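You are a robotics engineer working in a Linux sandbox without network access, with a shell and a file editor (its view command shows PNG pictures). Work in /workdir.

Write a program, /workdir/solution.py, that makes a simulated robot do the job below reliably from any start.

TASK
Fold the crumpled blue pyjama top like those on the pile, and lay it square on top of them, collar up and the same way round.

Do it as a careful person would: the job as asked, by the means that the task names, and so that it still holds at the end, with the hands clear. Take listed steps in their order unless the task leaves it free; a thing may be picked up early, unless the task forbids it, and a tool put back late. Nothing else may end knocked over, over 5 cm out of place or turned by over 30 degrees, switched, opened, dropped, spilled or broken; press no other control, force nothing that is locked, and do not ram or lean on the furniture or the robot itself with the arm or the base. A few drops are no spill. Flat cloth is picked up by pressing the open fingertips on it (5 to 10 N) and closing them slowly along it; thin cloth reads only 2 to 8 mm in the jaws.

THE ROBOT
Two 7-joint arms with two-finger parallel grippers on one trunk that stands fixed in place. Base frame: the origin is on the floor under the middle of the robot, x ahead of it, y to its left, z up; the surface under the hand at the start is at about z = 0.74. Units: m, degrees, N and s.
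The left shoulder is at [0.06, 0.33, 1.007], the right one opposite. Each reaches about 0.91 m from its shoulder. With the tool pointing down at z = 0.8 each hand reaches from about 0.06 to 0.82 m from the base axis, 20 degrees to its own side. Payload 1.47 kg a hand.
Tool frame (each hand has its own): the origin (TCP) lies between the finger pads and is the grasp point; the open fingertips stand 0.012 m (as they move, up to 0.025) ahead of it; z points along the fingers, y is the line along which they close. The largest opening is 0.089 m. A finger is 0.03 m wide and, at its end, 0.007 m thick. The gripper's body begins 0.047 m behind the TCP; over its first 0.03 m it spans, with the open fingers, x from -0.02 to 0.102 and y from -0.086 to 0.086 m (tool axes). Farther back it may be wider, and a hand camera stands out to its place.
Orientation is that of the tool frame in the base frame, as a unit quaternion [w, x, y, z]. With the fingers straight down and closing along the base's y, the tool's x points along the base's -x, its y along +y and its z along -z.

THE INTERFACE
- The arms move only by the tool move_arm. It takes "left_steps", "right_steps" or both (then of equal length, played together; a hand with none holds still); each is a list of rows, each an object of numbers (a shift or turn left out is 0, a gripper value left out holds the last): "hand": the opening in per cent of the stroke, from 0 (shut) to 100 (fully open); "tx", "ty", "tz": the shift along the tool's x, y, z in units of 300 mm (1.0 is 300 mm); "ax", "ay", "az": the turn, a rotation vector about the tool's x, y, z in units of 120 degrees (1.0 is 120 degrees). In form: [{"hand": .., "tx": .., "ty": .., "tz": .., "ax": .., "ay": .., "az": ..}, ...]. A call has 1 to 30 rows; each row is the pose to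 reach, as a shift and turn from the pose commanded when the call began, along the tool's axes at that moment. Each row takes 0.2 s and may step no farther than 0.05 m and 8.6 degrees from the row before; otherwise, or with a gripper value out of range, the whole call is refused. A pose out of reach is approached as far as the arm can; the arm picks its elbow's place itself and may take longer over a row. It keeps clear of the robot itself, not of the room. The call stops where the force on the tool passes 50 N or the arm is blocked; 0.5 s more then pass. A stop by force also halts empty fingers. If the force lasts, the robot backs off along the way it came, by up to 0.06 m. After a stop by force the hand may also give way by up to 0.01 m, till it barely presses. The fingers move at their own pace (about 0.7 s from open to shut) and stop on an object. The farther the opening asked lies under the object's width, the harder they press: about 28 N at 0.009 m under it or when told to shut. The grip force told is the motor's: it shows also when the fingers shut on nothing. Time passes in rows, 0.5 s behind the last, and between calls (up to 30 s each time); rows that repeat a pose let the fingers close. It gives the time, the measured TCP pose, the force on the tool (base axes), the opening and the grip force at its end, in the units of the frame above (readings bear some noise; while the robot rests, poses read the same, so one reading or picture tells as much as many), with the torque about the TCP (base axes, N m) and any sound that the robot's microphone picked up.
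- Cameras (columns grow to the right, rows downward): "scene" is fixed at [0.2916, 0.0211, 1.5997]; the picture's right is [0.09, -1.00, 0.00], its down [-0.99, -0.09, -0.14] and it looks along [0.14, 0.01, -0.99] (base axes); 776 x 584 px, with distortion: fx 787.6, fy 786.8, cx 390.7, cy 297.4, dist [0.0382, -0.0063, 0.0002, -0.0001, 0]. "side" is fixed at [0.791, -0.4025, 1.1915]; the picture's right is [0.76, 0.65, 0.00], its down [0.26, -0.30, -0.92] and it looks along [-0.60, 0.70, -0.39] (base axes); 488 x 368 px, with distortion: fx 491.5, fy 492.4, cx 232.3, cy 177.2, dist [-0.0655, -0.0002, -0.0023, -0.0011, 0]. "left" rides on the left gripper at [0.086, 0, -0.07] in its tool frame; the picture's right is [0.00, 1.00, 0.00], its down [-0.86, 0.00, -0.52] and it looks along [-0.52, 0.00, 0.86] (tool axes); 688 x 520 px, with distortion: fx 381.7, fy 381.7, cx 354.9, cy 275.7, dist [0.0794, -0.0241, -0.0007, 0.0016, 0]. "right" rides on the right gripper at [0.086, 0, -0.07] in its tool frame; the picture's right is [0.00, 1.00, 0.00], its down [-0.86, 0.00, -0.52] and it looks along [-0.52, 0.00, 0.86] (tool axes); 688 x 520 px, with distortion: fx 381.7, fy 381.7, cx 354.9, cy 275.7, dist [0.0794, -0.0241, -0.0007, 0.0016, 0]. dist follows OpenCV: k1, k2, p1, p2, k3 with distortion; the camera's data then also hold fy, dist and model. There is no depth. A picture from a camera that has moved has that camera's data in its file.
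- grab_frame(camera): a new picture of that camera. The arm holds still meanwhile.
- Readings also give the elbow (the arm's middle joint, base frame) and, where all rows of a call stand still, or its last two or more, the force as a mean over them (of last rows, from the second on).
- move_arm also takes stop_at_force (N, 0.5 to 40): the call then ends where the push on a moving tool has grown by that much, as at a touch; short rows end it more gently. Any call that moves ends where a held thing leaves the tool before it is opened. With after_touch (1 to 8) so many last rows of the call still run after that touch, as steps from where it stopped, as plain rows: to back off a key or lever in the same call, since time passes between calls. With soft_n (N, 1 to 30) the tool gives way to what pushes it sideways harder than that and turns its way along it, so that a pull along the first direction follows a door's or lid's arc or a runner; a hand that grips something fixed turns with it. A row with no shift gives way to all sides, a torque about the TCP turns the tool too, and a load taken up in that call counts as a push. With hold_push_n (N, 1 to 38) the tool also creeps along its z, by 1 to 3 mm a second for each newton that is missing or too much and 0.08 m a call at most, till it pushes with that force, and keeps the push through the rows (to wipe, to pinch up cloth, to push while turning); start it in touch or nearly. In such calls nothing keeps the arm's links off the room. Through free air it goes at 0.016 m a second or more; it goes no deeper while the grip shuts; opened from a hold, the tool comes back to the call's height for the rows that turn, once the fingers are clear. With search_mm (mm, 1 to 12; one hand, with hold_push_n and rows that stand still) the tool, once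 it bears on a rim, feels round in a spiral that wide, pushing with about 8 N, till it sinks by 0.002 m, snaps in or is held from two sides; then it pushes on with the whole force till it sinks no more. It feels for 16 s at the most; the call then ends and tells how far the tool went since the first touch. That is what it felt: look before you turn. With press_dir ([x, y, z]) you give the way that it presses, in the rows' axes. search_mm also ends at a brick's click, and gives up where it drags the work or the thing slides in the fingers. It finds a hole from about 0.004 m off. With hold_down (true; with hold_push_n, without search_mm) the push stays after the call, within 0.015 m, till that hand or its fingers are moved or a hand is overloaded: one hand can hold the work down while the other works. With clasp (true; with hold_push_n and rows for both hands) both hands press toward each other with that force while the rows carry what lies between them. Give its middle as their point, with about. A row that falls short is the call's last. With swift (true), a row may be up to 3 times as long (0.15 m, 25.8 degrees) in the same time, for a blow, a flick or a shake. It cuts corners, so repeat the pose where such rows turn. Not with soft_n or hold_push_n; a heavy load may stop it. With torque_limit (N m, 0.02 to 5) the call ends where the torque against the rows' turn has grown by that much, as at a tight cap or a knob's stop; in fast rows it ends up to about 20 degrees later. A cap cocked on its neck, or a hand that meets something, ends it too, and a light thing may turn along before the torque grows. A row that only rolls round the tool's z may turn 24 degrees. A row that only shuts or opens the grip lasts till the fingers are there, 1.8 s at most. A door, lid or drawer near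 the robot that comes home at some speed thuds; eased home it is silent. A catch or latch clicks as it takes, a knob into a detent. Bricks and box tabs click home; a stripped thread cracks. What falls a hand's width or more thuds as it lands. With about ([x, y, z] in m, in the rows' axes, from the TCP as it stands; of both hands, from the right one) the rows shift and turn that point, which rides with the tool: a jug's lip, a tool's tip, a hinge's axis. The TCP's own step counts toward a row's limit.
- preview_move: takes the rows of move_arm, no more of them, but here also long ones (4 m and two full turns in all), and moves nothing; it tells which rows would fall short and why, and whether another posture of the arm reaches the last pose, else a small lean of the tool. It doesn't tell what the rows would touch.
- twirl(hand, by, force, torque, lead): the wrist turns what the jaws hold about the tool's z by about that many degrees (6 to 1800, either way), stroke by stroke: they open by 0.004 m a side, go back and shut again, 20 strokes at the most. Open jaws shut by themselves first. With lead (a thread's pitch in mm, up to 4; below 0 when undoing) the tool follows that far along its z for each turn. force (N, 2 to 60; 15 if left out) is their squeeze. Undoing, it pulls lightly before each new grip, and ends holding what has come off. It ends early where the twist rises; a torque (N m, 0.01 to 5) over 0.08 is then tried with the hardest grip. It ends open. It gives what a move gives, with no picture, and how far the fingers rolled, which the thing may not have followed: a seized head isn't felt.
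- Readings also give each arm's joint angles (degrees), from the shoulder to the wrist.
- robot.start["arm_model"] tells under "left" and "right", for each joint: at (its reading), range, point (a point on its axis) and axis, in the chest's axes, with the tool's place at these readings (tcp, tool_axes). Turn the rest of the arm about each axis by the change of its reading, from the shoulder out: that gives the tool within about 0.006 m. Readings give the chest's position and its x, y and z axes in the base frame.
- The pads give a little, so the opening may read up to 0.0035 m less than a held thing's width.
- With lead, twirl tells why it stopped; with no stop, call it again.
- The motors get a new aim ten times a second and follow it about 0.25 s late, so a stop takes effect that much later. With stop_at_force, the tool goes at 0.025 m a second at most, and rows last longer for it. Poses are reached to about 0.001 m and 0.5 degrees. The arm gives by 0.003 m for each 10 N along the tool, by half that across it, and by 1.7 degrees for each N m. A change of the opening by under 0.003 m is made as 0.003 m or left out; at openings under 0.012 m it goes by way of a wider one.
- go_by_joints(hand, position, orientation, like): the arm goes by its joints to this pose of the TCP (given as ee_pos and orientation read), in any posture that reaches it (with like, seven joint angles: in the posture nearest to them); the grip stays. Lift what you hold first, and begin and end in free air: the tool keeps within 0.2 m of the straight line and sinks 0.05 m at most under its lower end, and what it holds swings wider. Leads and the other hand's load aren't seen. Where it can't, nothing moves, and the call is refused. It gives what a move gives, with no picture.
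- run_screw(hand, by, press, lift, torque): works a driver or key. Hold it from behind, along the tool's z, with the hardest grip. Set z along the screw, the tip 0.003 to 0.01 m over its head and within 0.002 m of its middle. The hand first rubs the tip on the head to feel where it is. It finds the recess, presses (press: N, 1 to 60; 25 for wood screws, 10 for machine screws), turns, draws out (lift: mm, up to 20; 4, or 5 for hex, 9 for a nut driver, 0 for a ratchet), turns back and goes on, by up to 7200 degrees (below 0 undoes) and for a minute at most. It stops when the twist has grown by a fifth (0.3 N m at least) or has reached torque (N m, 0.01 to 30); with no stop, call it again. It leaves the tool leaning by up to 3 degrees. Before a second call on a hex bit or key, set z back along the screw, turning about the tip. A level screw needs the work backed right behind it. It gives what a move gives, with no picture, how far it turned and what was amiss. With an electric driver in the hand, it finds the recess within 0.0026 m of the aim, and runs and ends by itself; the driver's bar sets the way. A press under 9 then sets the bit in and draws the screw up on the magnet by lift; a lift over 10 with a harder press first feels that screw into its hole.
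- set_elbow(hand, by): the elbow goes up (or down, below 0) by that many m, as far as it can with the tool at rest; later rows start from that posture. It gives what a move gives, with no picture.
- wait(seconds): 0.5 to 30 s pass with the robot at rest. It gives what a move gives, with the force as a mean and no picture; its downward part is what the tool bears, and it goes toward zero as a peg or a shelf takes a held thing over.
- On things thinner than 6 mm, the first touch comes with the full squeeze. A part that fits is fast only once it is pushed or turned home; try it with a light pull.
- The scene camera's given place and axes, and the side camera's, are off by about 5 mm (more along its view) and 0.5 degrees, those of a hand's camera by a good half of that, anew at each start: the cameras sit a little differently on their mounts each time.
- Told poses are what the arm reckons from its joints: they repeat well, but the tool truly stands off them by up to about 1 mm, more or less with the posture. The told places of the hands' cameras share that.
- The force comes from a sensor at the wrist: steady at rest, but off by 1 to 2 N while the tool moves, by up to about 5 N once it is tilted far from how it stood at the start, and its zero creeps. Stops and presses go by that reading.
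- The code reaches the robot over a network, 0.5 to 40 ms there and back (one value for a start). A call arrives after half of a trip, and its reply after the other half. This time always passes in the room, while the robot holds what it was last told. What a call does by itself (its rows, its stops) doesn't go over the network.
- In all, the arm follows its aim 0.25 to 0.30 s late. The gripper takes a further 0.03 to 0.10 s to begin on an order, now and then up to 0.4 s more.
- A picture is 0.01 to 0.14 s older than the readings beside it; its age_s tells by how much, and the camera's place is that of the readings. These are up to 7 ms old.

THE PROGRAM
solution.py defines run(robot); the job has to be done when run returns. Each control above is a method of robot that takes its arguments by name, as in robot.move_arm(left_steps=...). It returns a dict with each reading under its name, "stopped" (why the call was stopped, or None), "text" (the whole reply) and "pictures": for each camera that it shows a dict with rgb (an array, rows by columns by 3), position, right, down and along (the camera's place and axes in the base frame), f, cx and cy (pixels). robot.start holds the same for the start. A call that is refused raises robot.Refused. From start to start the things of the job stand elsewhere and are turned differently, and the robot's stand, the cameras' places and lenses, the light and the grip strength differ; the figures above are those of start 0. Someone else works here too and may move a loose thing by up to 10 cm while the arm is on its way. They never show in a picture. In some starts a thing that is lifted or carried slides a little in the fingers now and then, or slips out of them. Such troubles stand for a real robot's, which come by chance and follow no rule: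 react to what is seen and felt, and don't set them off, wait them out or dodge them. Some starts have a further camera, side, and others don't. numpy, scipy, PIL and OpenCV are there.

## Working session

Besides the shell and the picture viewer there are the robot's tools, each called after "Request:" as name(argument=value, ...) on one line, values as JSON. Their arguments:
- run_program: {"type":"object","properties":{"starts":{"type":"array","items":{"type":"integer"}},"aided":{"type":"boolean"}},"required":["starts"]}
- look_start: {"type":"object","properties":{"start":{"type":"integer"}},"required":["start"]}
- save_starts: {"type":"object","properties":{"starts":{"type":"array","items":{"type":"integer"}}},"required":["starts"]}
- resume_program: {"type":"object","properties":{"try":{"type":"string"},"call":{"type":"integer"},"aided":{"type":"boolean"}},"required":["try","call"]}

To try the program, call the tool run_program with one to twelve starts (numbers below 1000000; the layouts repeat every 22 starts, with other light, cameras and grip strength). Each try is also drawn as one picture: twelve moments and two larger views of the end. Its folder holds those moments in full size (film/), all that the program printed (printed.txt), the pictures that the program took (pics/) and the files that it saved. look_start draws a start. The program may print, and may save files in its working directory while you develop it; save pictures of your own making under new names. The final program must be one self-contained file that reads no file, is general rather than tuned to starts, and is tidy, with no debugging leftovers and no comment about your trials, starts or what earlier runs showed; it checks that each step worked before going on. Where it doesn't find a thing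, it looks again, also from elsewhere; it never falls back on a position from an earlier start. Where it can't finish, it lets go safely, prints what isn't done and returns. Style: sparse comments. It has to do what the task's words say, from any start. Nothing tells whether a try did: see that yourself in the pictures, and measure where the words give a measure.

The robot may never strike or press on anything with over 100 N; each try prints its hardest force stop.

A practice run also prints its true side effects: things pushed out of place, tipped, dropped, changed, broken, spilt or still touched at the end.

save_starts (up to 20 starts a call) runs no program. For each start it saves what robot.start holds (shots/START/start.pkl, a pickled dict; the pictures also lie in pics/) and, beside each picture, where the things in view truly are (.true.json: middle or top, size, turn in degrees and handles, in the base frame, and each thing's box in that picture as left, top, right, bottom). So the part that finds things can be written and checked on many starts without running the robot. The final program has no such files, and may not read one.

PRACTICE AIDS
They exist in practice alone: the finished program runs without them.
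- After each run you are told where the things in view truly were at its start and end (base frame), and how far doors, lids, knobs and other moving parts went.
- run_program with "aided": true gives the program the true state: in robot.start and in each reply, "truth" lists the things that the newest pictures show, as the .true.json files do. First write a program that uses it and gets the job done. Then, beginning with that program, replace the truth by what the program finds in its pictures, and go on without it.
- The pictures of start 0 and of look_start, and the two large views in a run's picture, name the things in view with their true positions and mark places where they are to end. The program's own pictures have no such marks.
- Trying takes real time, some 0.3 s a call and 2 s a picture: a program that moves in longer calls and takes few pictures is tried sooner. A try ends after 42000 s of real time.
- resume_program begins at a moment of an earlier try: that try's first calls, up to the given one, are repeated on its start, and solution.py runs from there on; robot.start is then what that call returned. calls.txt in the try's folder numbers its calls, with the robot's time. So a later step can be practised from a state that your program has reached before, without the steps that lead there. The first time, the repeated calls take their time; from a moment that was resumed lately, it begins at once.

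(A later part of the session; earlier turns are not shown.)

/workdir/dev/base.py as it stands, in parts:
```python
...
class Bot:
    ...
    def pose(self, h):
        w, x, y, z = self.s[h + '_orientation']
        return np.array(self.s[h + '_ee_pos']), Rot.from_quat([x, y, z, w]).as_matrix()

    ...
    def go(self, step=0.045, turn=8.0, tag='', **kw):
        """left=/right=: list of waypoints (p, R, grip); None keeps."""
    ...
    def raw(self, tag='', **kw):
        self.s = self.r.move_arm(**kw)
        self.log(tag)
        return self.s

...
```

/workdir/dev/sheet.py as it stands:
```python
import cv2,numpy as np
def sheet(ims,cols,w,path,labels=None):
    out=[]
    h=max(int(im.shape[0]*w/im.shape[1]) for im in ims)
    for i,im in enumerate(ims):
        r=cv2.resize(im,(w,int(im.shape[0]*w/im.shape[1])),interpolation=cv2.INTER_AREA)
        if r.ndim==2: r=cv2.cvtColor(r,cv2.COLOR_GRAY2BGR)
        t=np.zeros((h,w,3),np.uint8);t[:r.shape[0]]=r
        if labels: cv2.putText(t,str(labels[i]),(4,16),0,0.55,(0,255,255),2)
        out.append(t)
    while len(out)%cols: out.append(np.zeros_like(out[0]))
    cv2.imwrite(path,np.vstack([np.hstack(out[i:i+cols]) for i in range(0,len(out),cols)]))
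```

```bash
cd /workdir; ls -R runs/003_start0; cat runs/003_start0/calls.txt | cut -c1-200; cut -c1-330 runs/003_start0/printed.txt | head -90
```

```text
runs/003_start0:
calls.txt
film
film.png
pics
printed.txt
solution.py

runs/003_start0/film:
00_0s.png
01_0s.png
02_2s.png
03_2s.png
04_7s.png
05_7s.png
06_13s.png
07_13s.png
08_13s.png
09_13s.png
10_18s.png
11_18s.png

runs/003_start0/pics:
000_left.json
000_left.png
000_right.json
000_right.png
000_scene.json
000_scene.png
000_side.json
000_side.png
002_left.json
002_left.png
003_right.json
003_right.png
004_scene.json
004_scene.png
009_left.json
009_left.png
012_side.json
012_side.png
013_scene.json
013_scene.png
015_right.json
015_right.png
1 2.2 s move_arm
2 2.2 s grab_frame
3 2.2 s grab_frame
4 2.3 s grab_frame
5 5.2 s move_arm
6 7.3 s move_arm
7 10.2 s move_arm
8 10.2 s grab_frame
9 13.2 s move_arm
10 13.2 s grab_frame
11 13.2 s grab_frame
12 17.8 s move_arm
13 17.8 s grab_frame
[{'name': 'blue pyjama top', 'centre': [0.495, 0.055, 0.766], 'corners': [[0.597, -0.032, 0.747], [0.525, 0.166, 0.748], [0.382, 0.087, 0.745], [0.435, -0.026, 0.771]], 'top_z': 0.813, 'own_corners': [[0.513, 0.049, 0.741], [0.477, 0.105, 0.741], [0.453, 0.141, 0.745], [0.564, -0.016, 0.741]], 'lies_open': 0.24, 'neck': [0.49, 0
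[2.2s real 5] survey stop=None
     left [0.42, 0.2505, 1.1997] F [0.4, -0.5, 0.4] gap 0.0888 0.0 q [131.6, -19.8, -102.0, 67.0, -8.2, 130.2, -151.7]
     right [0.42, -0.3006, 1.1998] F [0.6, 0.1, -0.1] gap 0.0888 0.0 q [-0.6, 6.7, 4.4, 68.3, 1.7, 130.1, -175.1]
     {'name': 'blue pyjama top', 'centre': [0.495, 0.055, 0.766], 'corners': [[0.597, -0.032, 0.747], [0.525, 0.166, 0.748], [0.382, 0.087, 0.745], [0.435, -0.026, 0.771]], 'top_z': 0.813, 'own_corners': [[0.513, 0.049, 0.741], [0.477, 0.105, 0.741], [0.453, 0.141, 0.745], [0.564, -0.016, 0.741]], 'lies_open': 0.24, 'neck': [0.4
time_s: 2.2
left_ee_pos: [0.42, 0.2505, 1.1997]
left_orientation: [-0.215, 0.002, 0.977, 0.0]
left_ft_force: [0.4, -0.5, 0.4]
left_wrist_torque: [0.06, 0.03, -0.04]
left_finger_gap: 0.0888
left_finger_force: 0.0
left_joint angles: [131.6, -19.8, -102.0, 67.0, -8.2, 130.2, -151.7]
left_elbow: [0.171, 0.3781, 1.2789]
right_ee_pos: [0.42, -0.3006, 1.1998]
right_orientation: [-0.218, 0.001, 0.976, 0.001]
right_ft_force: [0.6, 0.1, -0.1]
right_wrist_torque: [-0.01, 0.05, 0.01]
right_finger_gap: 0.0888
right_finger_force: 0.0
right_joint angles: [-0.6, 6.7, 4.4, 68.3, 1.7, 130.1, -175.1]
right_elbow: [0.1462, -0.327, 1.2921]
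left joints allow a turn about the tool's z of: [70.0, -340.0]
right joints allow a turn about the tool's z of: [350.0, 0.0]
chest position: [0.0001, -0.0, 1.0072]
chest axes: [[1.0, -0.0001, -0.0001], [0.0001, 1.0, 0.0], [0.0001, 0.0, 1.0]] ['stopped', 'text', 'time_s', 'left_ee_pos', 'left_orientation', 'left_ft_force', 'left_wrist_torque', 'left_finger_gap', 'left_finger_force', 'left_joint angles', 'left_elbow', 'right_ee_pos', 'right_orientation', 'right_ft_force', 'right_wrist_torque
   pic left {'name': 'blue pyjama top', 'centre': [0.495, 0.055, 0.766], 'corners': [[0.597, -0.032, 0.747], [0.525, 0.166, 0.748], [0.382, 0.087, 0.745], [0.435, -0.026, 0.771]], 'top_z': 0.813, 'own_corners': [[0.513, 0.049, 0.741], [0.477, 0.105, 0.741], [0.453, 0.141, 0.745], [0.564, -0.016, 0.741]], 'lies_open': 0.24, 'neck
   pic right {'name': 'blue pyjama top', 'centre': [0.495, 0.055, 0.766], 'corners': [[0.597, -0.032, 0.747], [0.525, 0.166, 0.748], [0.382, 0.087, 0.745], [0.435, -0.026, 0.771]], 'top_z': 0.813, 'own_corners': [[0.513, 0.049, 0.741], [0.477, 0.105, 0.741], [0.453, 0.141, 0.745], [0.564, -0.016, 0.741]], 'lies_open': 0.24, 'nec
   pic scene {'name': 'blue pyjama top', 'centre': [0.495, 0.055, 0.766], 'corners': [[0.597, -0.032, 0.747], [0.525, 0.166, 0.748], [0.382, 0.087, 0.745], [0.435, -0.026, 0.771]], 'top_z': 0.813, 'own_corners': [[0.513, 0.049, 0.741], [0.477, 0.105, 0.741], [0.453, 0.141, 0.745], [0.564, -0.016, 0.741]], 'lies_open': 0.24, 'nec
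[5.2s real 55] over stop=None
     left [0.4887, 0.1499, 0.8001] F [0.2, 0.1, -0.2] gap 0.0449 0.1 q [144.4, -28.4, -120.5, 127.2, -36.3, 43.6, -131.3]
     right [0.4202, -0.2998, 1.2001] F [0.5, 0.3, 0.1] gap 0.0888 0.0 q [-0.4, 6.8, 4.3, 68.1, 1.7, 130.2, -175.0]
     {'name': 'blue pyjama top', 'centre': [0.495, 0.055, 0.764], 'corners': [[0.598, -0.032, 0.747], [0.525, 0.165, 0.747], [0.382, 0.087, 0.745], [0.428, -0.021, 0.764]], 'top_z': 0.811, 'own_corners': [[0.513, 0.049, 0.741], [0.477, 0.105, 0.741], [0.453, 0.141, 0.745], [0.564, -0.016, 0.741]], 'lies_open': 0.24, 'neck': [0.4
[7.3s real 124] touch stop=stopped in row 2 (left hand): the force on the tool changed by as much as was asked; the commanded pose now lies on the row's line, as far along as the tool got
     left [0.4902, 0.1497, 0.7717] F [0.1, 0.7, 2.1] gap 0.0449 0.2 q [147.8, -32.6, -124.9, 126.8, -41.9, 41.2, -127.7]
     right [0.4202, -0.2999, 1.2001] F [0.4, 0.1, 0.2] gap 0.0888 0.0 q [-0.4, 6.8, 4.3, 68.1, 1.7, 130.2, -175.0]
     {'name': 'blue pyjama top', 'centre': [0.496, 0.058, 0.761], 'corners': [[0.602, -0.031, 0.746], [0.51, 0.176, 0.742], [0.382, 0.087, 0.745], [0.427, -0.019, 0.768]], 'top_z': 0.807, 'own_corners': [[0.513, 0.049, 0.741], [0.476, 0.105, 0.741], [0.455, 0.14, 0.742], [0.564, -0.016, 0.741]], 'lies_open': 0.24, 'neck': [0.491
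time_s: 7.3
left_ee_pos: [0.4902, 0.1497, 0.7717]
left_orientation: [0.0, -0.002, 1.0, -0.001]
left_ft_force: [0.1, 0.7, 2.1]
left_wrist_torque: [-0.02, -0.02, 0.0]
left_finger_gap: 0.0449
left_finger_force: 0.2
left_joint angles: [147.8, -32.6, -124.9, 126.8, -41.9, 41.2, -127.7]
left_elbow: [0.238, 0.3911, 1.2381]
right_ee_pos: [0.4202, -0.2999, 1.2001]
right_orientation: [-0.218, 0.001, 0.976, 0.0]
right_ft_force: [0.4, 0.1, 0.2]
right_wrist_torque: [-0.02, 0.02, 0.0]
right_finger_gap: 0.0888
right_finger_force: 0.0
right_joint angles: [-0.4, 6.8, 4.3, 68.1, 1.7, 130.2, -175.0]
right_elbow: [0.147, -0.3269, 1.292]
left joints allow a turn about the tool's z of: [60.0, -320.0]
chest position: [0.0, -0.0, 1.0072]
chest axes: [[1.0, 0.0, 0.0], [0.0, 1.0, 0.0], [0.0, 0.0, 1.0]]
stopped in row 2 (left hand): the force on the tool changed by as much as was asked; the commanded pose now lies on the row's line, as far along as the tool got
[10.2s real 212] pinch stop=None
     left [0.4906, 0.1491, 0.77] F [0.2, -1.3, 6.3] gap 0.0048 28.1 q [147.7, -33.1, -124.9, 126.7, -42.4, 41.0, -127.4]
     right [0.4201, -0.3, 1.2001] F [0.3, 0.1, 0.1] gap 0.0888 0.1 q [-0.4, 6.8, 4.3, 68.1, 1.7, 130.2, -175.0]
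     {'name': 'blue pyjama top', 'centre': [0.496, 0.063, 0.761], 'corners': [[0.602, -0.029, 0.747], [0.549, 0.156, 0.754], [0.382, 0.087, 0.745], [0.409, -0.003, 0.761]], 'top_z': 0.805, 'own_corners': [[0.513, 0.049, 0.741], [0.476, 0.105, 0.741], [0.454, 0.139, 0.741], [0.564, -0.016, 0.741]], 'lies_open': 0.24, 'neck': [0.4
time_s: 10.2
left_ee_pos: [0.4906, 0.1491, 0.77]
left_orientation: [0.0, -0.003, 1.0, -0.003]
left_ft_force: [0.2, -1.3, 6.3]
left_mean force: [0.32, -0.99, 5.2]
left_wrist_torque: [-0.02, -0.03, -0.01]
left_finger_gap: 0.0048
left_finger_force: 28.1
left_joint angles: [147.7, -33.1, -124.9, 126.7, -42.4, 41.0, -127.4]
left_elbow: [0.2391, 0.392, 1.2362]
right_ee_pos: [0.4201, -0.3, 1.2001]
right_orientation: [-0.218, 0.001, 0.976, 0.0]
right_ft_force: [0.3, 0.1, 0.1]
right_mean force: [0.4, 0.14, 0.13]
right_wrist_torque: [-0.03, 0.01, 0.01]
right_finger_gap: 0.0888
right_finger_force: 0.1
right_joint angles: [-0.4, 6.8, 4.3, 68.1, 1.7, 130.2, -175.0]
right_elbow: [0.147, -0.3269, 1.292]
left joints allow a turn about the tool's z of: [60.0, -320.0]
chest position: [-0.0001, -0.0001, 1.0072]
chest axes: [[1.0, 0.0, 0.0001], [0.0, 1.0, 0.0001], [-0.0001, -0.0001, 1.0]]
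   pic left {'name': 'blue pyjama top', 'centre': [0.496, 0.063, 0.761], 'corners': [[0.602, -0.029, 0.747], [0.549, 0.156, 0.754], [0.382, 0.087, 0.745], [0.409, -0.003, 0.761]], 'top_z': 0.805, 'own_corners': [[0.513, 0.049, 0.741], [0.476, 0.105, 0.741], [0.454, 0.139, 0.741], [0.564, -0.016, 0.741]], 'lies_open': 0.24, 'neck
[13.2s real 294] lift stop=None
     left [0.4904, 0.0983, 1.2462] F [0.1, -0.2, -0.7] gap 0.0044 28.0 q [176.2, -29.3, -110.9, 41.2, -33.1, 123.1, -136.7]
     right [0.4201, -0.3, 1.2001] F [0.4, 0.1, 0.0] gap 0.0888 0.0 q [-0.4, 6.8, 4.3, 68.1, 1.7, 130.2, -175.0]
     {'name': 'blue pyjama top', 'centre': [0.503, 0.094, 1.067], 'corners': [[0.575, 0.062, 0.977], [0.499, 0.158, 0.953], [0.43, 0.084, 1.077], [0.464, 0.016, 0.899]], 'top_z': 1.253, 'own_corners': [[0.535, 0.079, 0.859], [0.492, 0.132, 0.874], [0.451, 0.132, 1.072], [0.573, 0.13, 1.02]], 'lies_open': 0.11, 'neck': [0.494, 0.
   pic side {'name': 'blue pyjama top', 'centre': [0.503, 0.094, 1.067], 'corners': [[0.575, 0.062, 0.977], [0.499, 0.159, 0.954], [0.43, 0.084, 1.077], [0.465, 0.016, 0.899]], 'top_z': 1.253, 'own_corners': [[0.536, 0.079, 0.859], [0.492, 0.133, 0.874], [0.451, 0.132, 1.072], [0.573, 0.13, 1.02]], 'lies_open': 0.11, 'neck': [0.
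```

View /workdir/runs/003_start0/film.png

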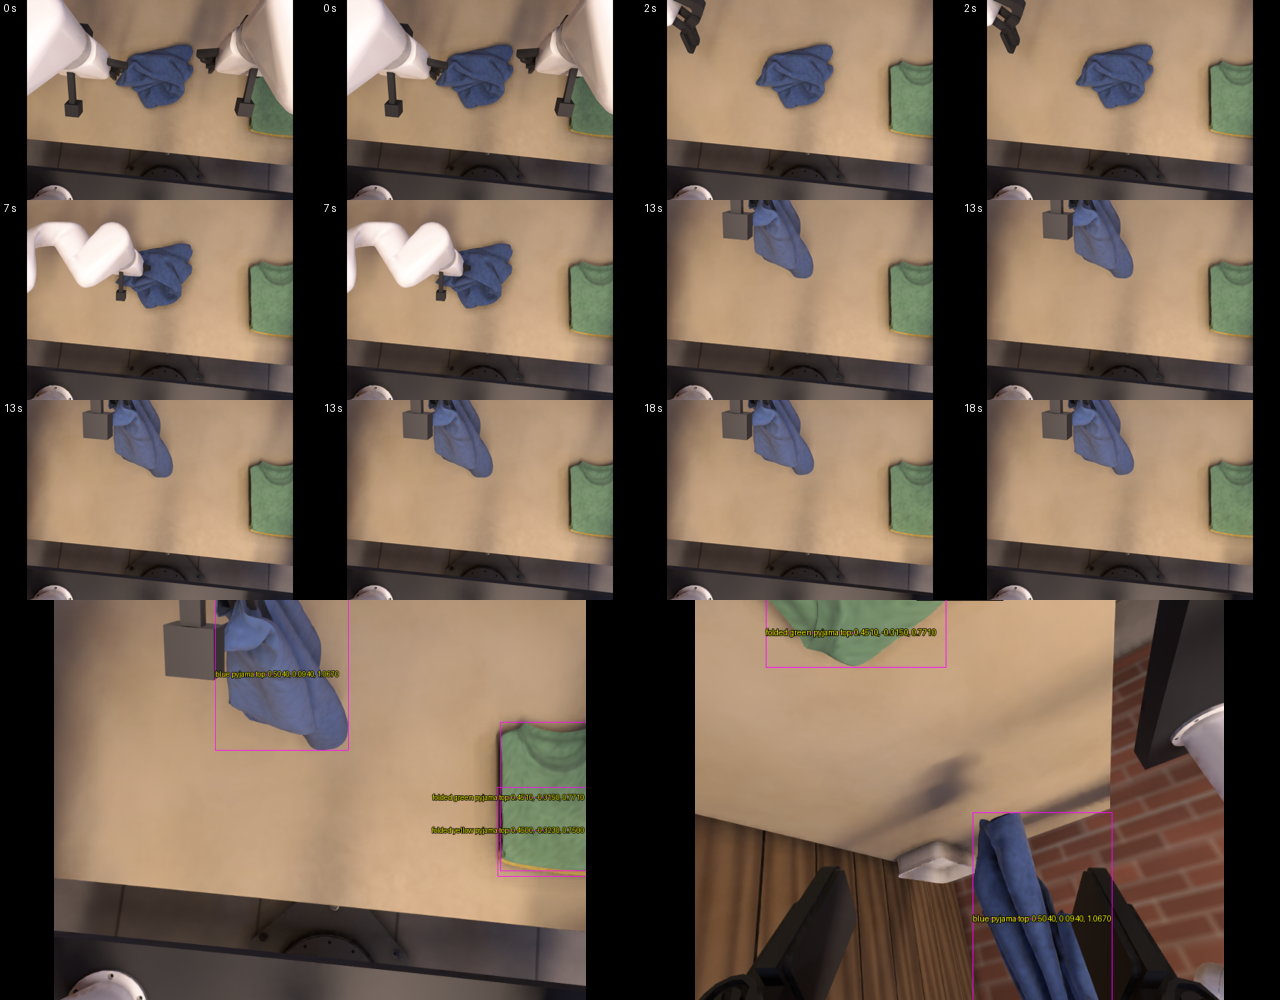

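```bash
cd /workdir; which gcc g++ cc clang tcc rustc go as ld; python3 -m pip list 2>/dev/null; lscpu | egrep 'Model name|Flags' | cut -c1-900; python3 -c "
import sys;sys.path.insert(0,'dev')
from sheet import *
import glob
fs=sorted(glob.glob('runs/003_start0/pics/0[01][1-9]*.png'))
sheet([cv2.imread(f) for f in fs],3,660,'view/a.png',[f.split('/')[-1] for f in fs])"
```

```text
which: no gcc in (/usr/local/sbin:/usr/local/bin:/usr/sbin:/usr/bin:/sbin:/bin)
which: no g++ in (/usr/local/sbin:/usr/local/bin:/usr/sbin:/usr/bin:/sbin:/bin)
which: no cc in (/usr/local/sbin:/usr/local/bin:/usr/sbin:/usr/bin:/sbin:/bin)
which: no clang in (/usr/local/sbin:/usr/local/bin:/usr/sbin:/usr/bin:/sbin:/bin)
which: no tcc in (/usr/local/sbin:/usr/local/bin:/usr/sbin:/usr/bin:/sbin:/bin)
which: no rustc in (/usr/local/sbin:/usr/local/bin:/usr/sbin:/usr/bin:/sbin:/bin)
which: no go in (/usr/local/sbin:/usr/local/bin:/usr/sbin:/usr/bin:/sbin:/bin)
which: no as in (/usr/local/sbin:/usr/local/bin:/usr/sbin:/usr/bin:/sbin:/bin)
which: no ld in (/usr/local/sbin:/usr/local/bin:/usr/sbin:/usr/bin:/sbin:/bin)
bash: lscpu: command not found
```

View /workdir/view/a.png

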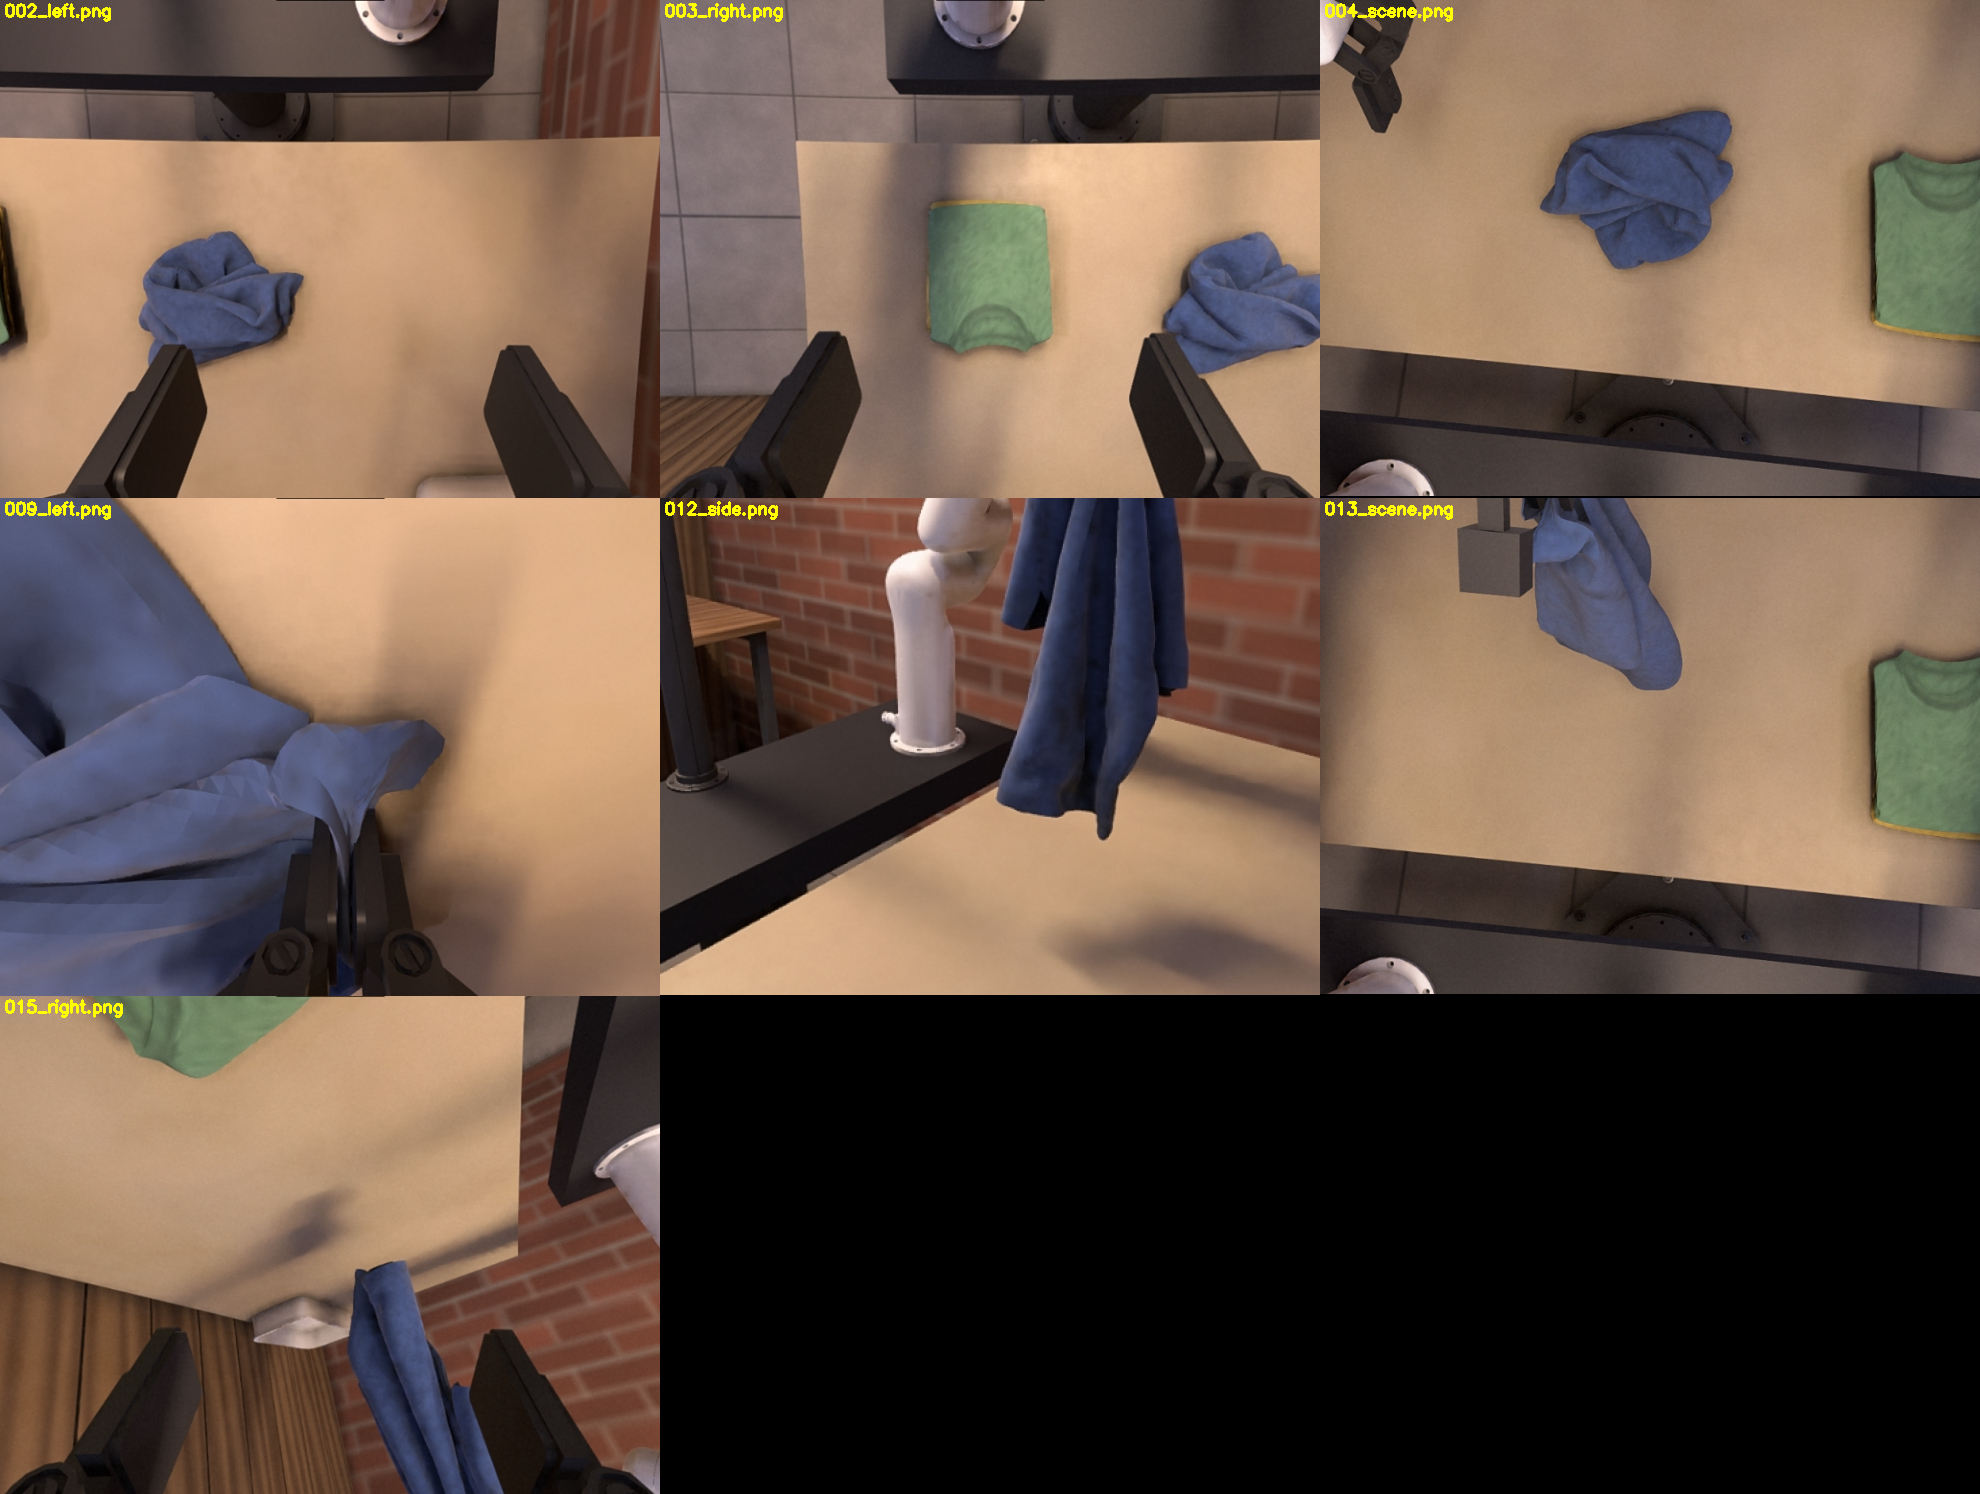

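View /workdir/view/a.png

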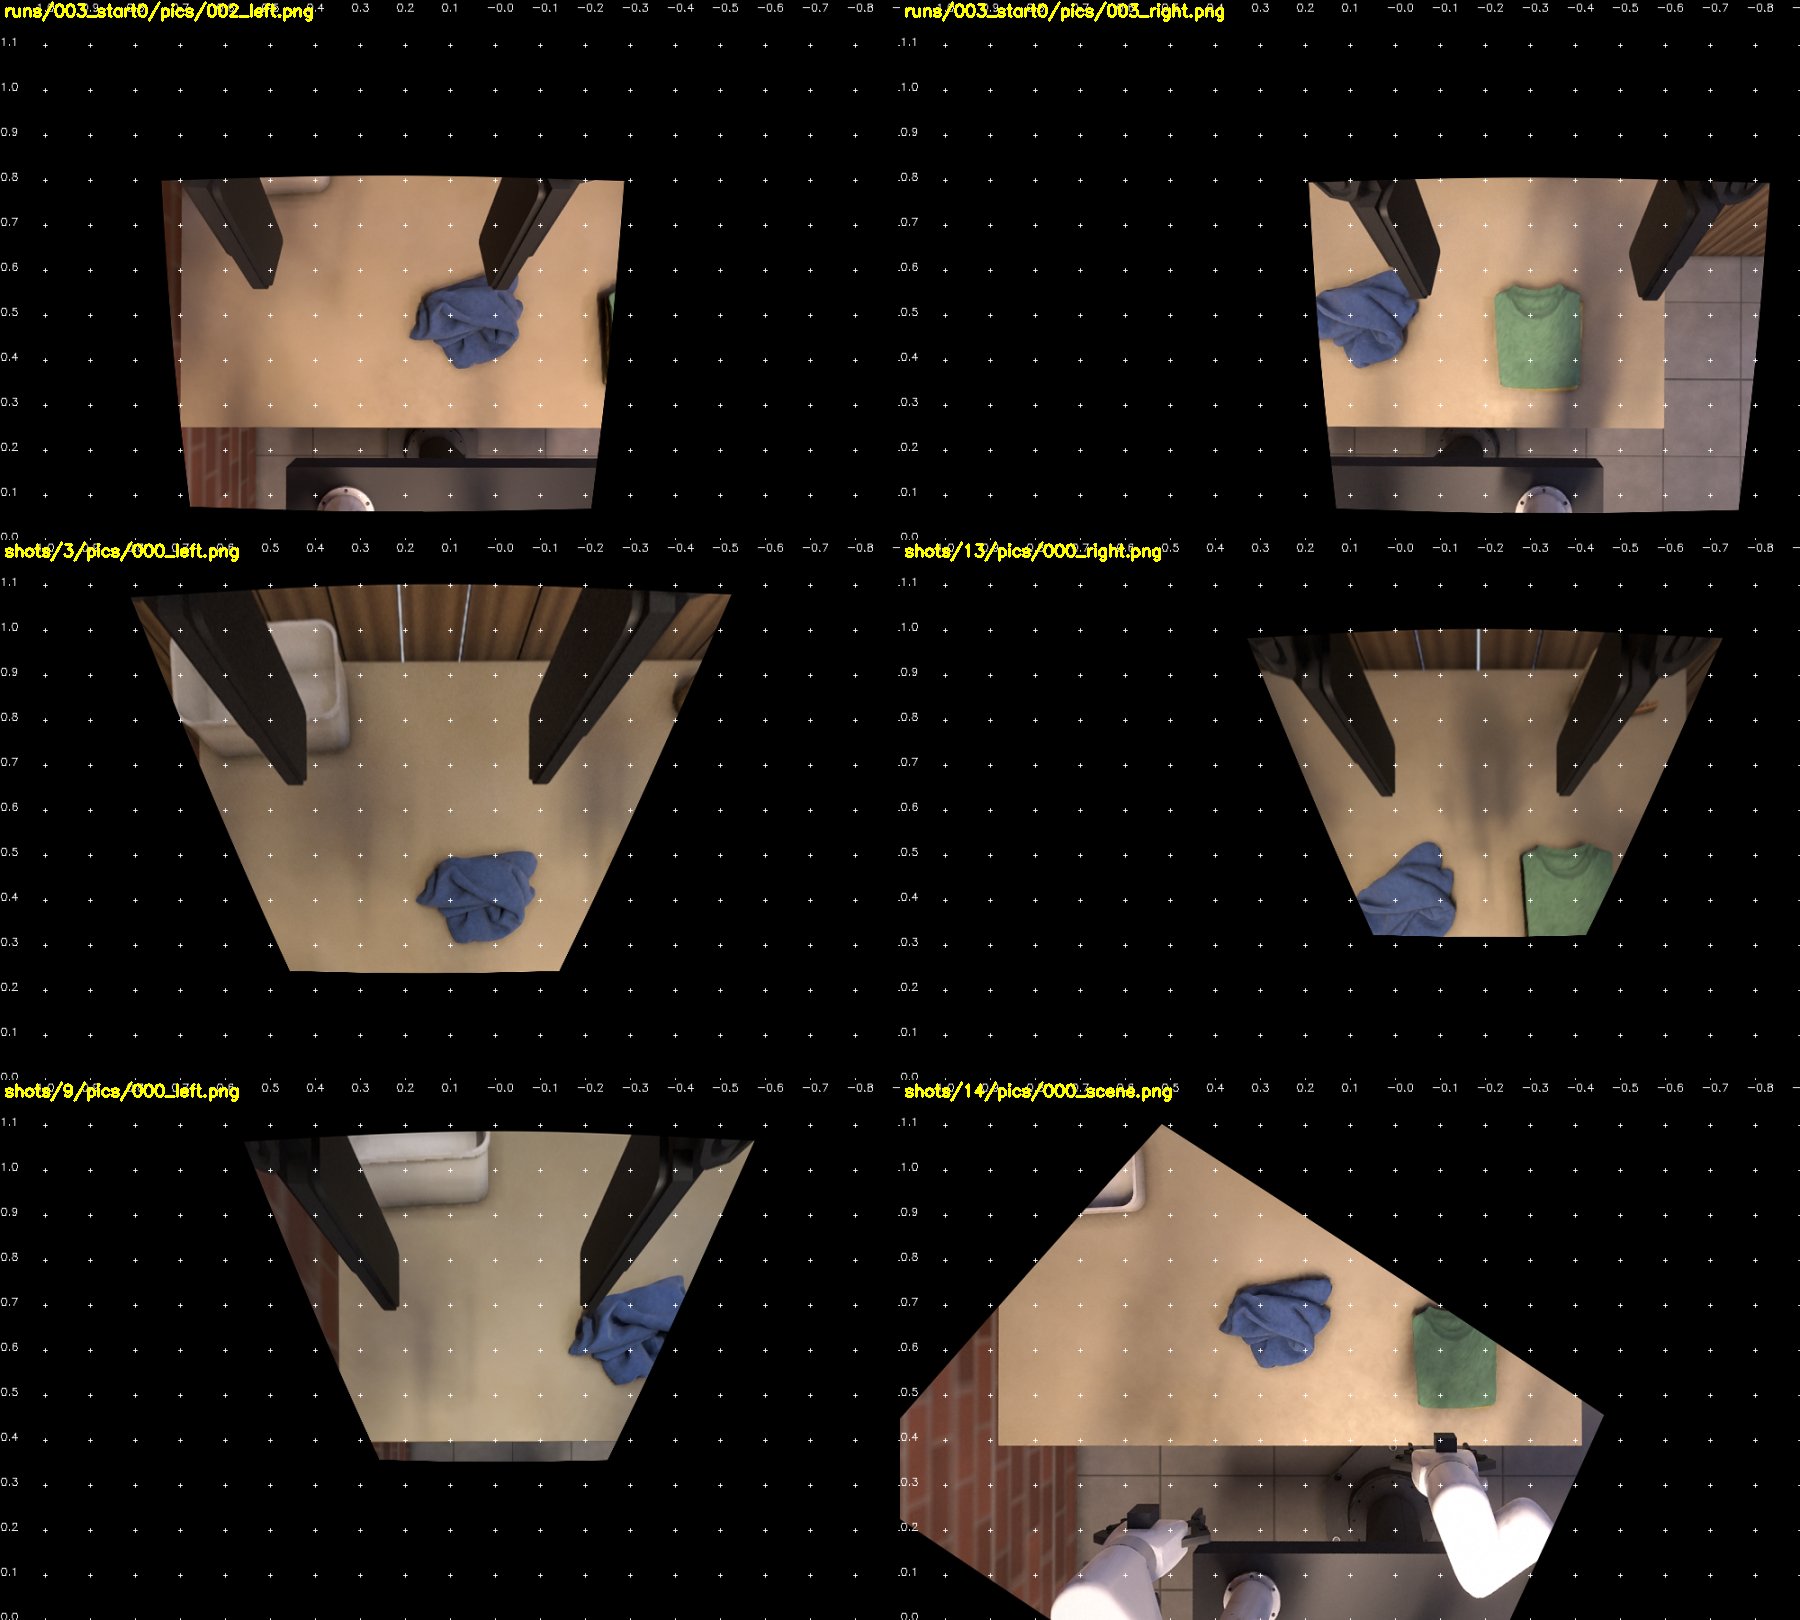

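```bash
cd /workdir; cat > dev/kin.py <<'E'
import numpy as np
from scipy.spatial.transform import Rotation as Rot


def spin(axis, angle):
    x, y, z = axis
    K = np.array([[0, -z, y], [z, 0, -x], [-y, x, 0]])
    return np.eye(3) + np.sin(angle) * K + (1 - np.cos(angle)) * K @ K


class Chain:
    def __init__(self, model, chest):
        self.at = np.radians(model['at'])
        self.lo, self.hi = np.radians(model['range']).T
        self.point = np.array(model['point']) + chest
        self.axis = np.array(model['axis'])
        self.axis /= np.linalg.norm(self.axis, axis=1)[:, None]
        self.tcp = np.array(model['tcp']) + chest
        self.R = Rot.from_matrix(np.array(model['tool_axes']).T).as_matrix()

    def fk(self, q):
        R, t = np.eye(3), np.zeros(3)
        pts, axes = np.zeros((7, 3)), np.zeros((7, 3))
        for i in range(7):
            pts[i], axes[i] = R @ self.point[i] + t, R @ self.axis[i]
            S = spin(axes[i], q[i] - self.at[i])
            R, t = S @ R, S @ (t - pts[i]) + pts[i]
        return R @ self.tcp + t, R @ self.R, pts, axes

    def ik(self, p, R, q, rest=None, n=60):
        q = np.array(q, float)
        for _ in range(n):
            p1, R1, pts, axes = self.fk(q)
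            e = np.r_[p - p1, 0.3 * Rot.from_matrix(R @ R1.T).as_rotvec()]
            J = np.r_[np.cross(axes, p - pts).T, 0.3 * axes.T]
            Ji = J.T @ np.linalg.inv(J @ J.T + 4e-4 * np.eye(6))
            dq = Ji @ e
            if rest is not None:
                dq[:] += (np.eye(7) - Ji @ J) @ (np.array([0, 0, 0.3, 0, 0, 0, 0]) * (rest - q))
            q = np.clip(q + dq / max(1, abs(dq).max() / 0.3), self.lo, self.hi)
            if abs(dq).max() < 1e-3:
                break
        return q, np.linalg.norm(e)
E
python3 -c "
import sys;sys.path.insert(0,'dev')
from kin import *
import pickle
np.set_printoptions(precision=3,suppress=True,linewidth=150)
s=pickle.load(open('shots/0/start.pkl','rb'))
def tool(yaw,tilt):
    return Rot.from_euler('ZY',[yaw,-tilt],degrees=True).as_matrix()@np.diag([1.,-1,-1])
for h in ('left','right'):
    c=Chain(s['arm_model'][h],np.array(s['chest position']))
    p,R,pts,ax=c.fk(np.zeros(7));print(h,p,R,pts,ax,sep='\n')
    q,e=c.ik(np.array([0.5,0.25 if h=='left' else -0.25,1.1]),tool(0,25),np.radians([0,0,0,90,0,70,0]),rest=np.zeros(7));print(np.degrees(q),e)
for z in (0.765,1.0,1.1,1.2,1.3,1.4):
  out=[]
  for tilt in (0,15,30,45,60,90):
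    rs=[r for r in np.arange(0.1,0.95,0.01) if c.ik(np.array([0.06+r,-0.33,z]),tool(0,tilt),np.radians([0,0,0,90,0,70,0]))[1]<1e-3]
    out.append((tilt,round(float(min(rs)),2),round(float(max(rs)),2)) if rs else None)
  print(z,out)
"
```

```text
left
[-0.041  0.33   1.889]
[[-1.  0.  0.]
 [-0. -1.  0.]
 [ 0.  0.  1.]]
[[ 0.06   0.33   1.007]
 [ 0.06   0.33   1.007]
 [ 0.06   0.33   1.3  ]
 [ 0.113  0.33   1.3  ]
 [ 0.035  0.33   1.643]
 [ 0.035  0.33   1.643]
 [-0.041  0.33   1.74 ]]
[[ 0.  0. -1.]
 [-0.  1.  0.]
 [ 0.  0. -1.]
 [-0.  1. -0.]
 [-0. -0. -1.]
 [-0.  1. -0.]
 [-0. -0. -1.]]
[ 12.039 -24.826   0.404 127.995  -6.367  52.514  15.236] 3.2324251247356115e-06
right
[-0.041 -0.33   1.89 ]
[[-1.  0.  0.]
 [-0. -1.  0.]
 [ 0.  0.  1.]]
[[ 0.06  -0.33   1.007]
 [ 0.06  -0.33   1.007]
 [ 0.06  -0.33   1.3  ]
 [ 0.112 -0.33   1.3  ]
 [ 0.035 -0.33   1.643]
 [ 0.035 -0.33   1.643]
 [-0.041 -0.33   1.74 ]]
[[ 0.  0.  1.]
 [-0.  1.  0.]
 [ 0. -0.  1.]
 [-0.  1. -0.]
 [ 0.  0.  1.]
 [-0.  1. -0.]
 [ 0.  0.  1.]]
[ 12.03  -24.816   0.404 127.963  -6.371  52.54   15.218] 3.231124441282041e-06
0.765 [(0, 0.21, 0.72), (15, 0.27, 0.78), (30, 0.31, 0.83), (45, 0.29, 0.86), (60, 0.39, 0.87), (90, 0.59, 0.81)]
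1.0 [(0, 0.1, 0.68), (15, 0.1, 0.75), (30, 0.15, 0.81), (45, 0.3, 0.86), (60, 0.38, 0.89), (90, 0.43, 0.89)]
1.1 [(0, 0.1, 0.63), (15, 0.1, 0.7), (30, 0.1, 0.78), (45, 0.14, 0.84), (60, 0.23, 0.88), (90, 0.38, 0.89)]
1.2 [(0, 0.1, 0.55), (15, 0.1, 0.64), (30, 0.1, 0.72), (45, 0.1, 0.79), (60, 0.1, 0.85), (90, 0.32, 0.88)]
1.3 [(0, 0.1, 0.43), (15, 0.1, 0.53), (30, 0.1, 0.64), (45, 0.1, 0.72), (60, 0.1, 0.79), (90, 0.15, 0.85)]
1.4 [(0, 0.1, 0.19), (15, 0.1, 0.35), (30, 0.1, 0.5), (45, 0.1, 0.62), (60, 0.1, 0.72), (90, 0.1, 0.81)]
```

```bash
cd /workdir; python3 - <<'E'
import pickle
ids={}
for i in range(22):
    s=pickle.load(open(f'shots/{i}/start.pkl','rb'))
    ids[i]=s['left_ee_pos']+s['right_ee_pos']
open('dev/ids.py','w').write('IDS = '+repr(ids)+'''


def start_id(s):
    v = np.array(list(s['left_ee_pos']) + list(s['right_ee_pos']))
    return min(IDS, key=lambda i: np.linalg.norm(v - IDS[i]))
''')
E
cat > dev/prim.py <<'E'

SH = {'left': np.array([0.06, 0.33]), 'right': np.array([0.06, -0.33])}
SG = {'left': 1, 'right': -1}


def tool(yaw, tilt=0):
    return Rot.from_euler('ZY', [yaw, -tilt], degrees=True).as_matrix() @ np.diag([1., -1, -1])


def need_tilt(h, p):
    r = np.linalg.norm(np.array(p[:2]) - SH[h])
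    for t in range(0, 75, 3):
        a = math.radians(t)
        wr = r - 0.076 * math.cos(a) - 0.247 * math.sin(a)
        wz = p[2] + 0.247 * math.cos(a) - 0.076 * math.sin(a) - 1.007
        if math.hypot(wr, wz) < 0.62:
            break
    return t


def azim(h, p):
    d = np.array(p[:2]) - SH[h]
    return math.degrees(math.atan2(d[1], d[0]))


def auto(h, p, tilt=0, yaw=None):
    return tool(azim(h, p) if yaw is None else yaw, max(tilt, need_tilt(h, p)))


class B2(Bot):
    def log(self, tag=''):
        s = self.s
        print(f"[{s['time_s']:.1f}s real {time.time()-self.t0:.0f}] {tag} stop={s['stopped']}")
        for h in ('left', 'right'):
            print('    ', h, s[h + '_ee_pos'], 'F', s[h + '_ft_force'], 'gap', s[h + '_finger_gap'], 'q', s[h + '_joint angles'])
        extra = [l for l in s['text'].split('\n') if not l.startswith(('left_', 'right_', 'chest', 'time_s', 'left joints', 'right joints', 'truth', 'stopped'))]
        if extra:
            print('     ', [e[:200] for e in extra])
        t = self.shirt()
        if t:
            print('      own', t['own_corners'], 'neck', t['neck'], 'open', t['lies_open'], 'top', t['top_z'])

    def shirt(self):
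        for t in self.s.get('truth', []) or []:
            if 'blue' in t['name']:
                self.last = t
                return t

    def pic(self, cam):
        self.s = self.r.grab_frame(camera=cam)
        self.shirt()
        return self.s['pictures'][cam]

    def home(self):
        for h in SH:
            c = Chain(self.r.start['arm_model'][h], np.array(self.r.start['chest position']))
            p = self.look_at(h)
            R = auto(h, p, 28)
            q, e = c.ik(p, R, np.radians([0, 0, 0, 90, 0, 70, 0]), rest=np.zeros(7))
            x, y, z, w = Rot.from_matrix(R).as_quat()
            try:
                self.s = self.r.go_by_joints(hand=h, position=p.tolist(), orientation=[w, x, y, z], like=np.degrees(q).tolist())
            except self.r.Refused as e:
                print('refused', e)
            self.log('home ' + h)

    def look_at(self, h):
        return np.array([self.xe + 0.28, self.yc + SG[h] * 0.2, 1.2])

    def look(self, hands=('left', 'right')):
        self.go(**{h: (self.look_at(h), auto(h, self.look_at(h), 28, 0), 100) for h in hands}, tag='look')
        for c in hands + ('scene',):
            self.pic(c)

    def pinch(self, pts, opening=45, tilt=0, press=6):
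        R = {h: auto(h, [p[0], p[1], 0.77], tilt) for h, p in pts.items()}
        self.go(**{h: [([p[0], p[1], 0.84], R[h], opening), ([p[0], p[1], 0.775], R[h], opening)] for h, p in pts.items()}, tag='over')
        rows = [dict(hand=g) for g in [opening] * 5 + [opening * 0.66, opening * 0.33, 0, 0]]
        self.raw(**{h + '_steps': rows for h in pts}, hold_push_n=press, tag='pinch')
        for h in pts:
            self.pic(h)

    def release(self, hands):
        self.go(**{h: [(None, None, 50), (None, None, 50), (self.pose(h)[0] + [0, 0, 0.09], None, 50)] for h in hands}, tag='release')

    def lay1(self, h, a, b, L=0.48, keep=False):
        p = self.pose(h)[0]
        up = np.r_[p[:2], 0.74 + L * 0.7]
        top = np.r_[a, 0.74 + L + 0.02]
        end = np.r_[b, 0.785]
        self.go(**{h: [(up, auto(h, up, 10)), (top, auto(h, top, 30))]}, tag='lift')
        self.go(**{h: (end, auto(h, end))}, tag='lay')
        if not keep:
            self.release([h])

    def lay2(self, L=0.42, swift=False, probe=False):
        pl, pr = self.pose('left')[0], self.pose('right')[0]
        d = np.linalg.norm(pl - pr)
        m = (pl + pr) / 2

        def at(x, z, d, tilt):
            return {h: (np.array([x, self.yc + SG[h] * d / 2, z]), auto(h, [x, self.yc + SG[h] * d / 2, z], tilt, -SG[h] * 10)) for h in SH}
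        up = {h: (np.r_[self.pose(h)[0][:2], 0.9], None) for h in SH}
        d = max(d, 0.22)
        mid = at(self.xe + 0.3, 0.74 + L + 0.05, d, 35)
        self.go(**{h: [up[h], mid[h]] for h in SH}, tag='lift2')
        self.pic('scene')
        while d < 0.62:
            d += 0.025
            self.go(**at(self.xe + 0.3, 0.74 + L + 0.05, d, 35), tag=f'stretch {d:.3f}')
            pull = (self.s['right_ft_force'][1] - self.s['left_ft_force'][1]) / 2
            if pull > 2.0:
                break
        for c in ('scene', 'side', 'left', 'right'):
            self.pic(c)
        d -= 0.015
        far = at(self.xe + 0.55, 0.74 + L + 0.03, d, 35)
        end = at(self.xe + 0.06, 0.785, d, 0)
        if swift:
            back = at(self.xe + 0.1, 0.74 + L + 0.03, d, 20)
            self.go(**back, tag='back')
            self.go(**{h: [far[h], far[h], end[h]] for h in SH}, step=0.12, turn=22, swift=True, tag='fling')
        else:
            self.go(**{h: [far[h], end[h]] for h in SH}, tag='lay2')
        self.release(SH)

    def assign(self, a, b):
        return dict(left=a, right=b) if a[1] > b[1] else dict(left=b, right=a)

    def inset(self, p, d=0.015):
        p = np.array(p[:2])
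        v = np.array(self.last['centre'][:2]) - p
        return p + d * v / np.linalg.norm(v)
E
cat > dev/e2.py <<E


T0 = $(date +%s)


def run(robot):
    print('began', time.time() - T0)
    if time.time() - T0 > 420:
        return
    b = B2(robot)
    k = start_id(robot.start)
    pile = [t for t in robot.start['truth'] if 'green' in t['name']][0]['centre']
    b.xe, b.yc = pile[0] - 0.2, max(0.0, pile[1] + 0.42)
    b.shirt()
    b.home()
    b.pic('left'); b.pic('right')
    xe, yc = b.xe, b.yc
    own = lambda i: b.inset(b.last['own_corners'][i])
    if k in (0, 4, 3, 17, 2, 6):
        b.go(right=([0.4, -0.35, 1.1], tool(0, 20)))
        b.pinch(dict(left=b.inset(b.last['neck'], 0.02)))
        b.lay1('left', [xe + 0.52, yc], [xe + 0.06, yc], L=0.42)
        b.look()
        i = 0 if k in (3, 17) else 2
        pts = b.assign(own(i), own(i + 1))
        mid = (pts['left'][1] + pts['right'][1]) / 2
        if pts['left'][1] - pts['right'][1] < 0.12:
            b.pinch(dict(left=pts['left']), tilt=10)
            p = b.pose('left')[0]
            b.go(left=([p[0], pts['right'][1] + 0.17, 0.8],), tag='aside')
            b.pic('scene')
            j = i if np.linalg.norm(own(i) - b.pose('left')[0][:2]) > np.linalg.norm(own(i + 1) - b.pose('left')[0][:2]) else i + 1
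            b.pinch(dict(right=own(j)), tilt=10)
        else:
            b.pinch(pts, tilt=15)
        b.lay2(swift=k in (2, 6))
        b.look()
    elif k in (13, 18, 8, 15):
        b.go(left=([0.4, 0.4, 1.1], tool(0, 20)))
        b.pinch(dict(right=own(3)))
        b.lay1('right', [xe + 0.25, yc + 0.27], [xe + 0.25, yc - 0.25], L=0.52, keep=True)
        b.look(('left',))
        j = int(np.argmax([c[1] for c in b.last['own_corners']]))
        b.pinch(dict(left=own(j)))
        b.lay2(L=0.3)
        b.look()
        b.pinch(b.assign(own(2), own(3) if k in (13, 18) else own(j)), tilt=10)
        b.lay2()
        b.look()
    else:
        b.pinch(dict(left=b.inset(b.last['neck'], 0.02), right=own(3)), tilt=15)
        b.lay2()
        b.look()
        b.pinch(b.assign(own(2), own(3)), tilt=10)
        b.lay2()
        b.look()
E
cat dev/base.py dev/kin.py dev/ids.py dev/prim.py dev/e2.py > solution.py; python3 -c "import solution"
```

```text
(no output)
```

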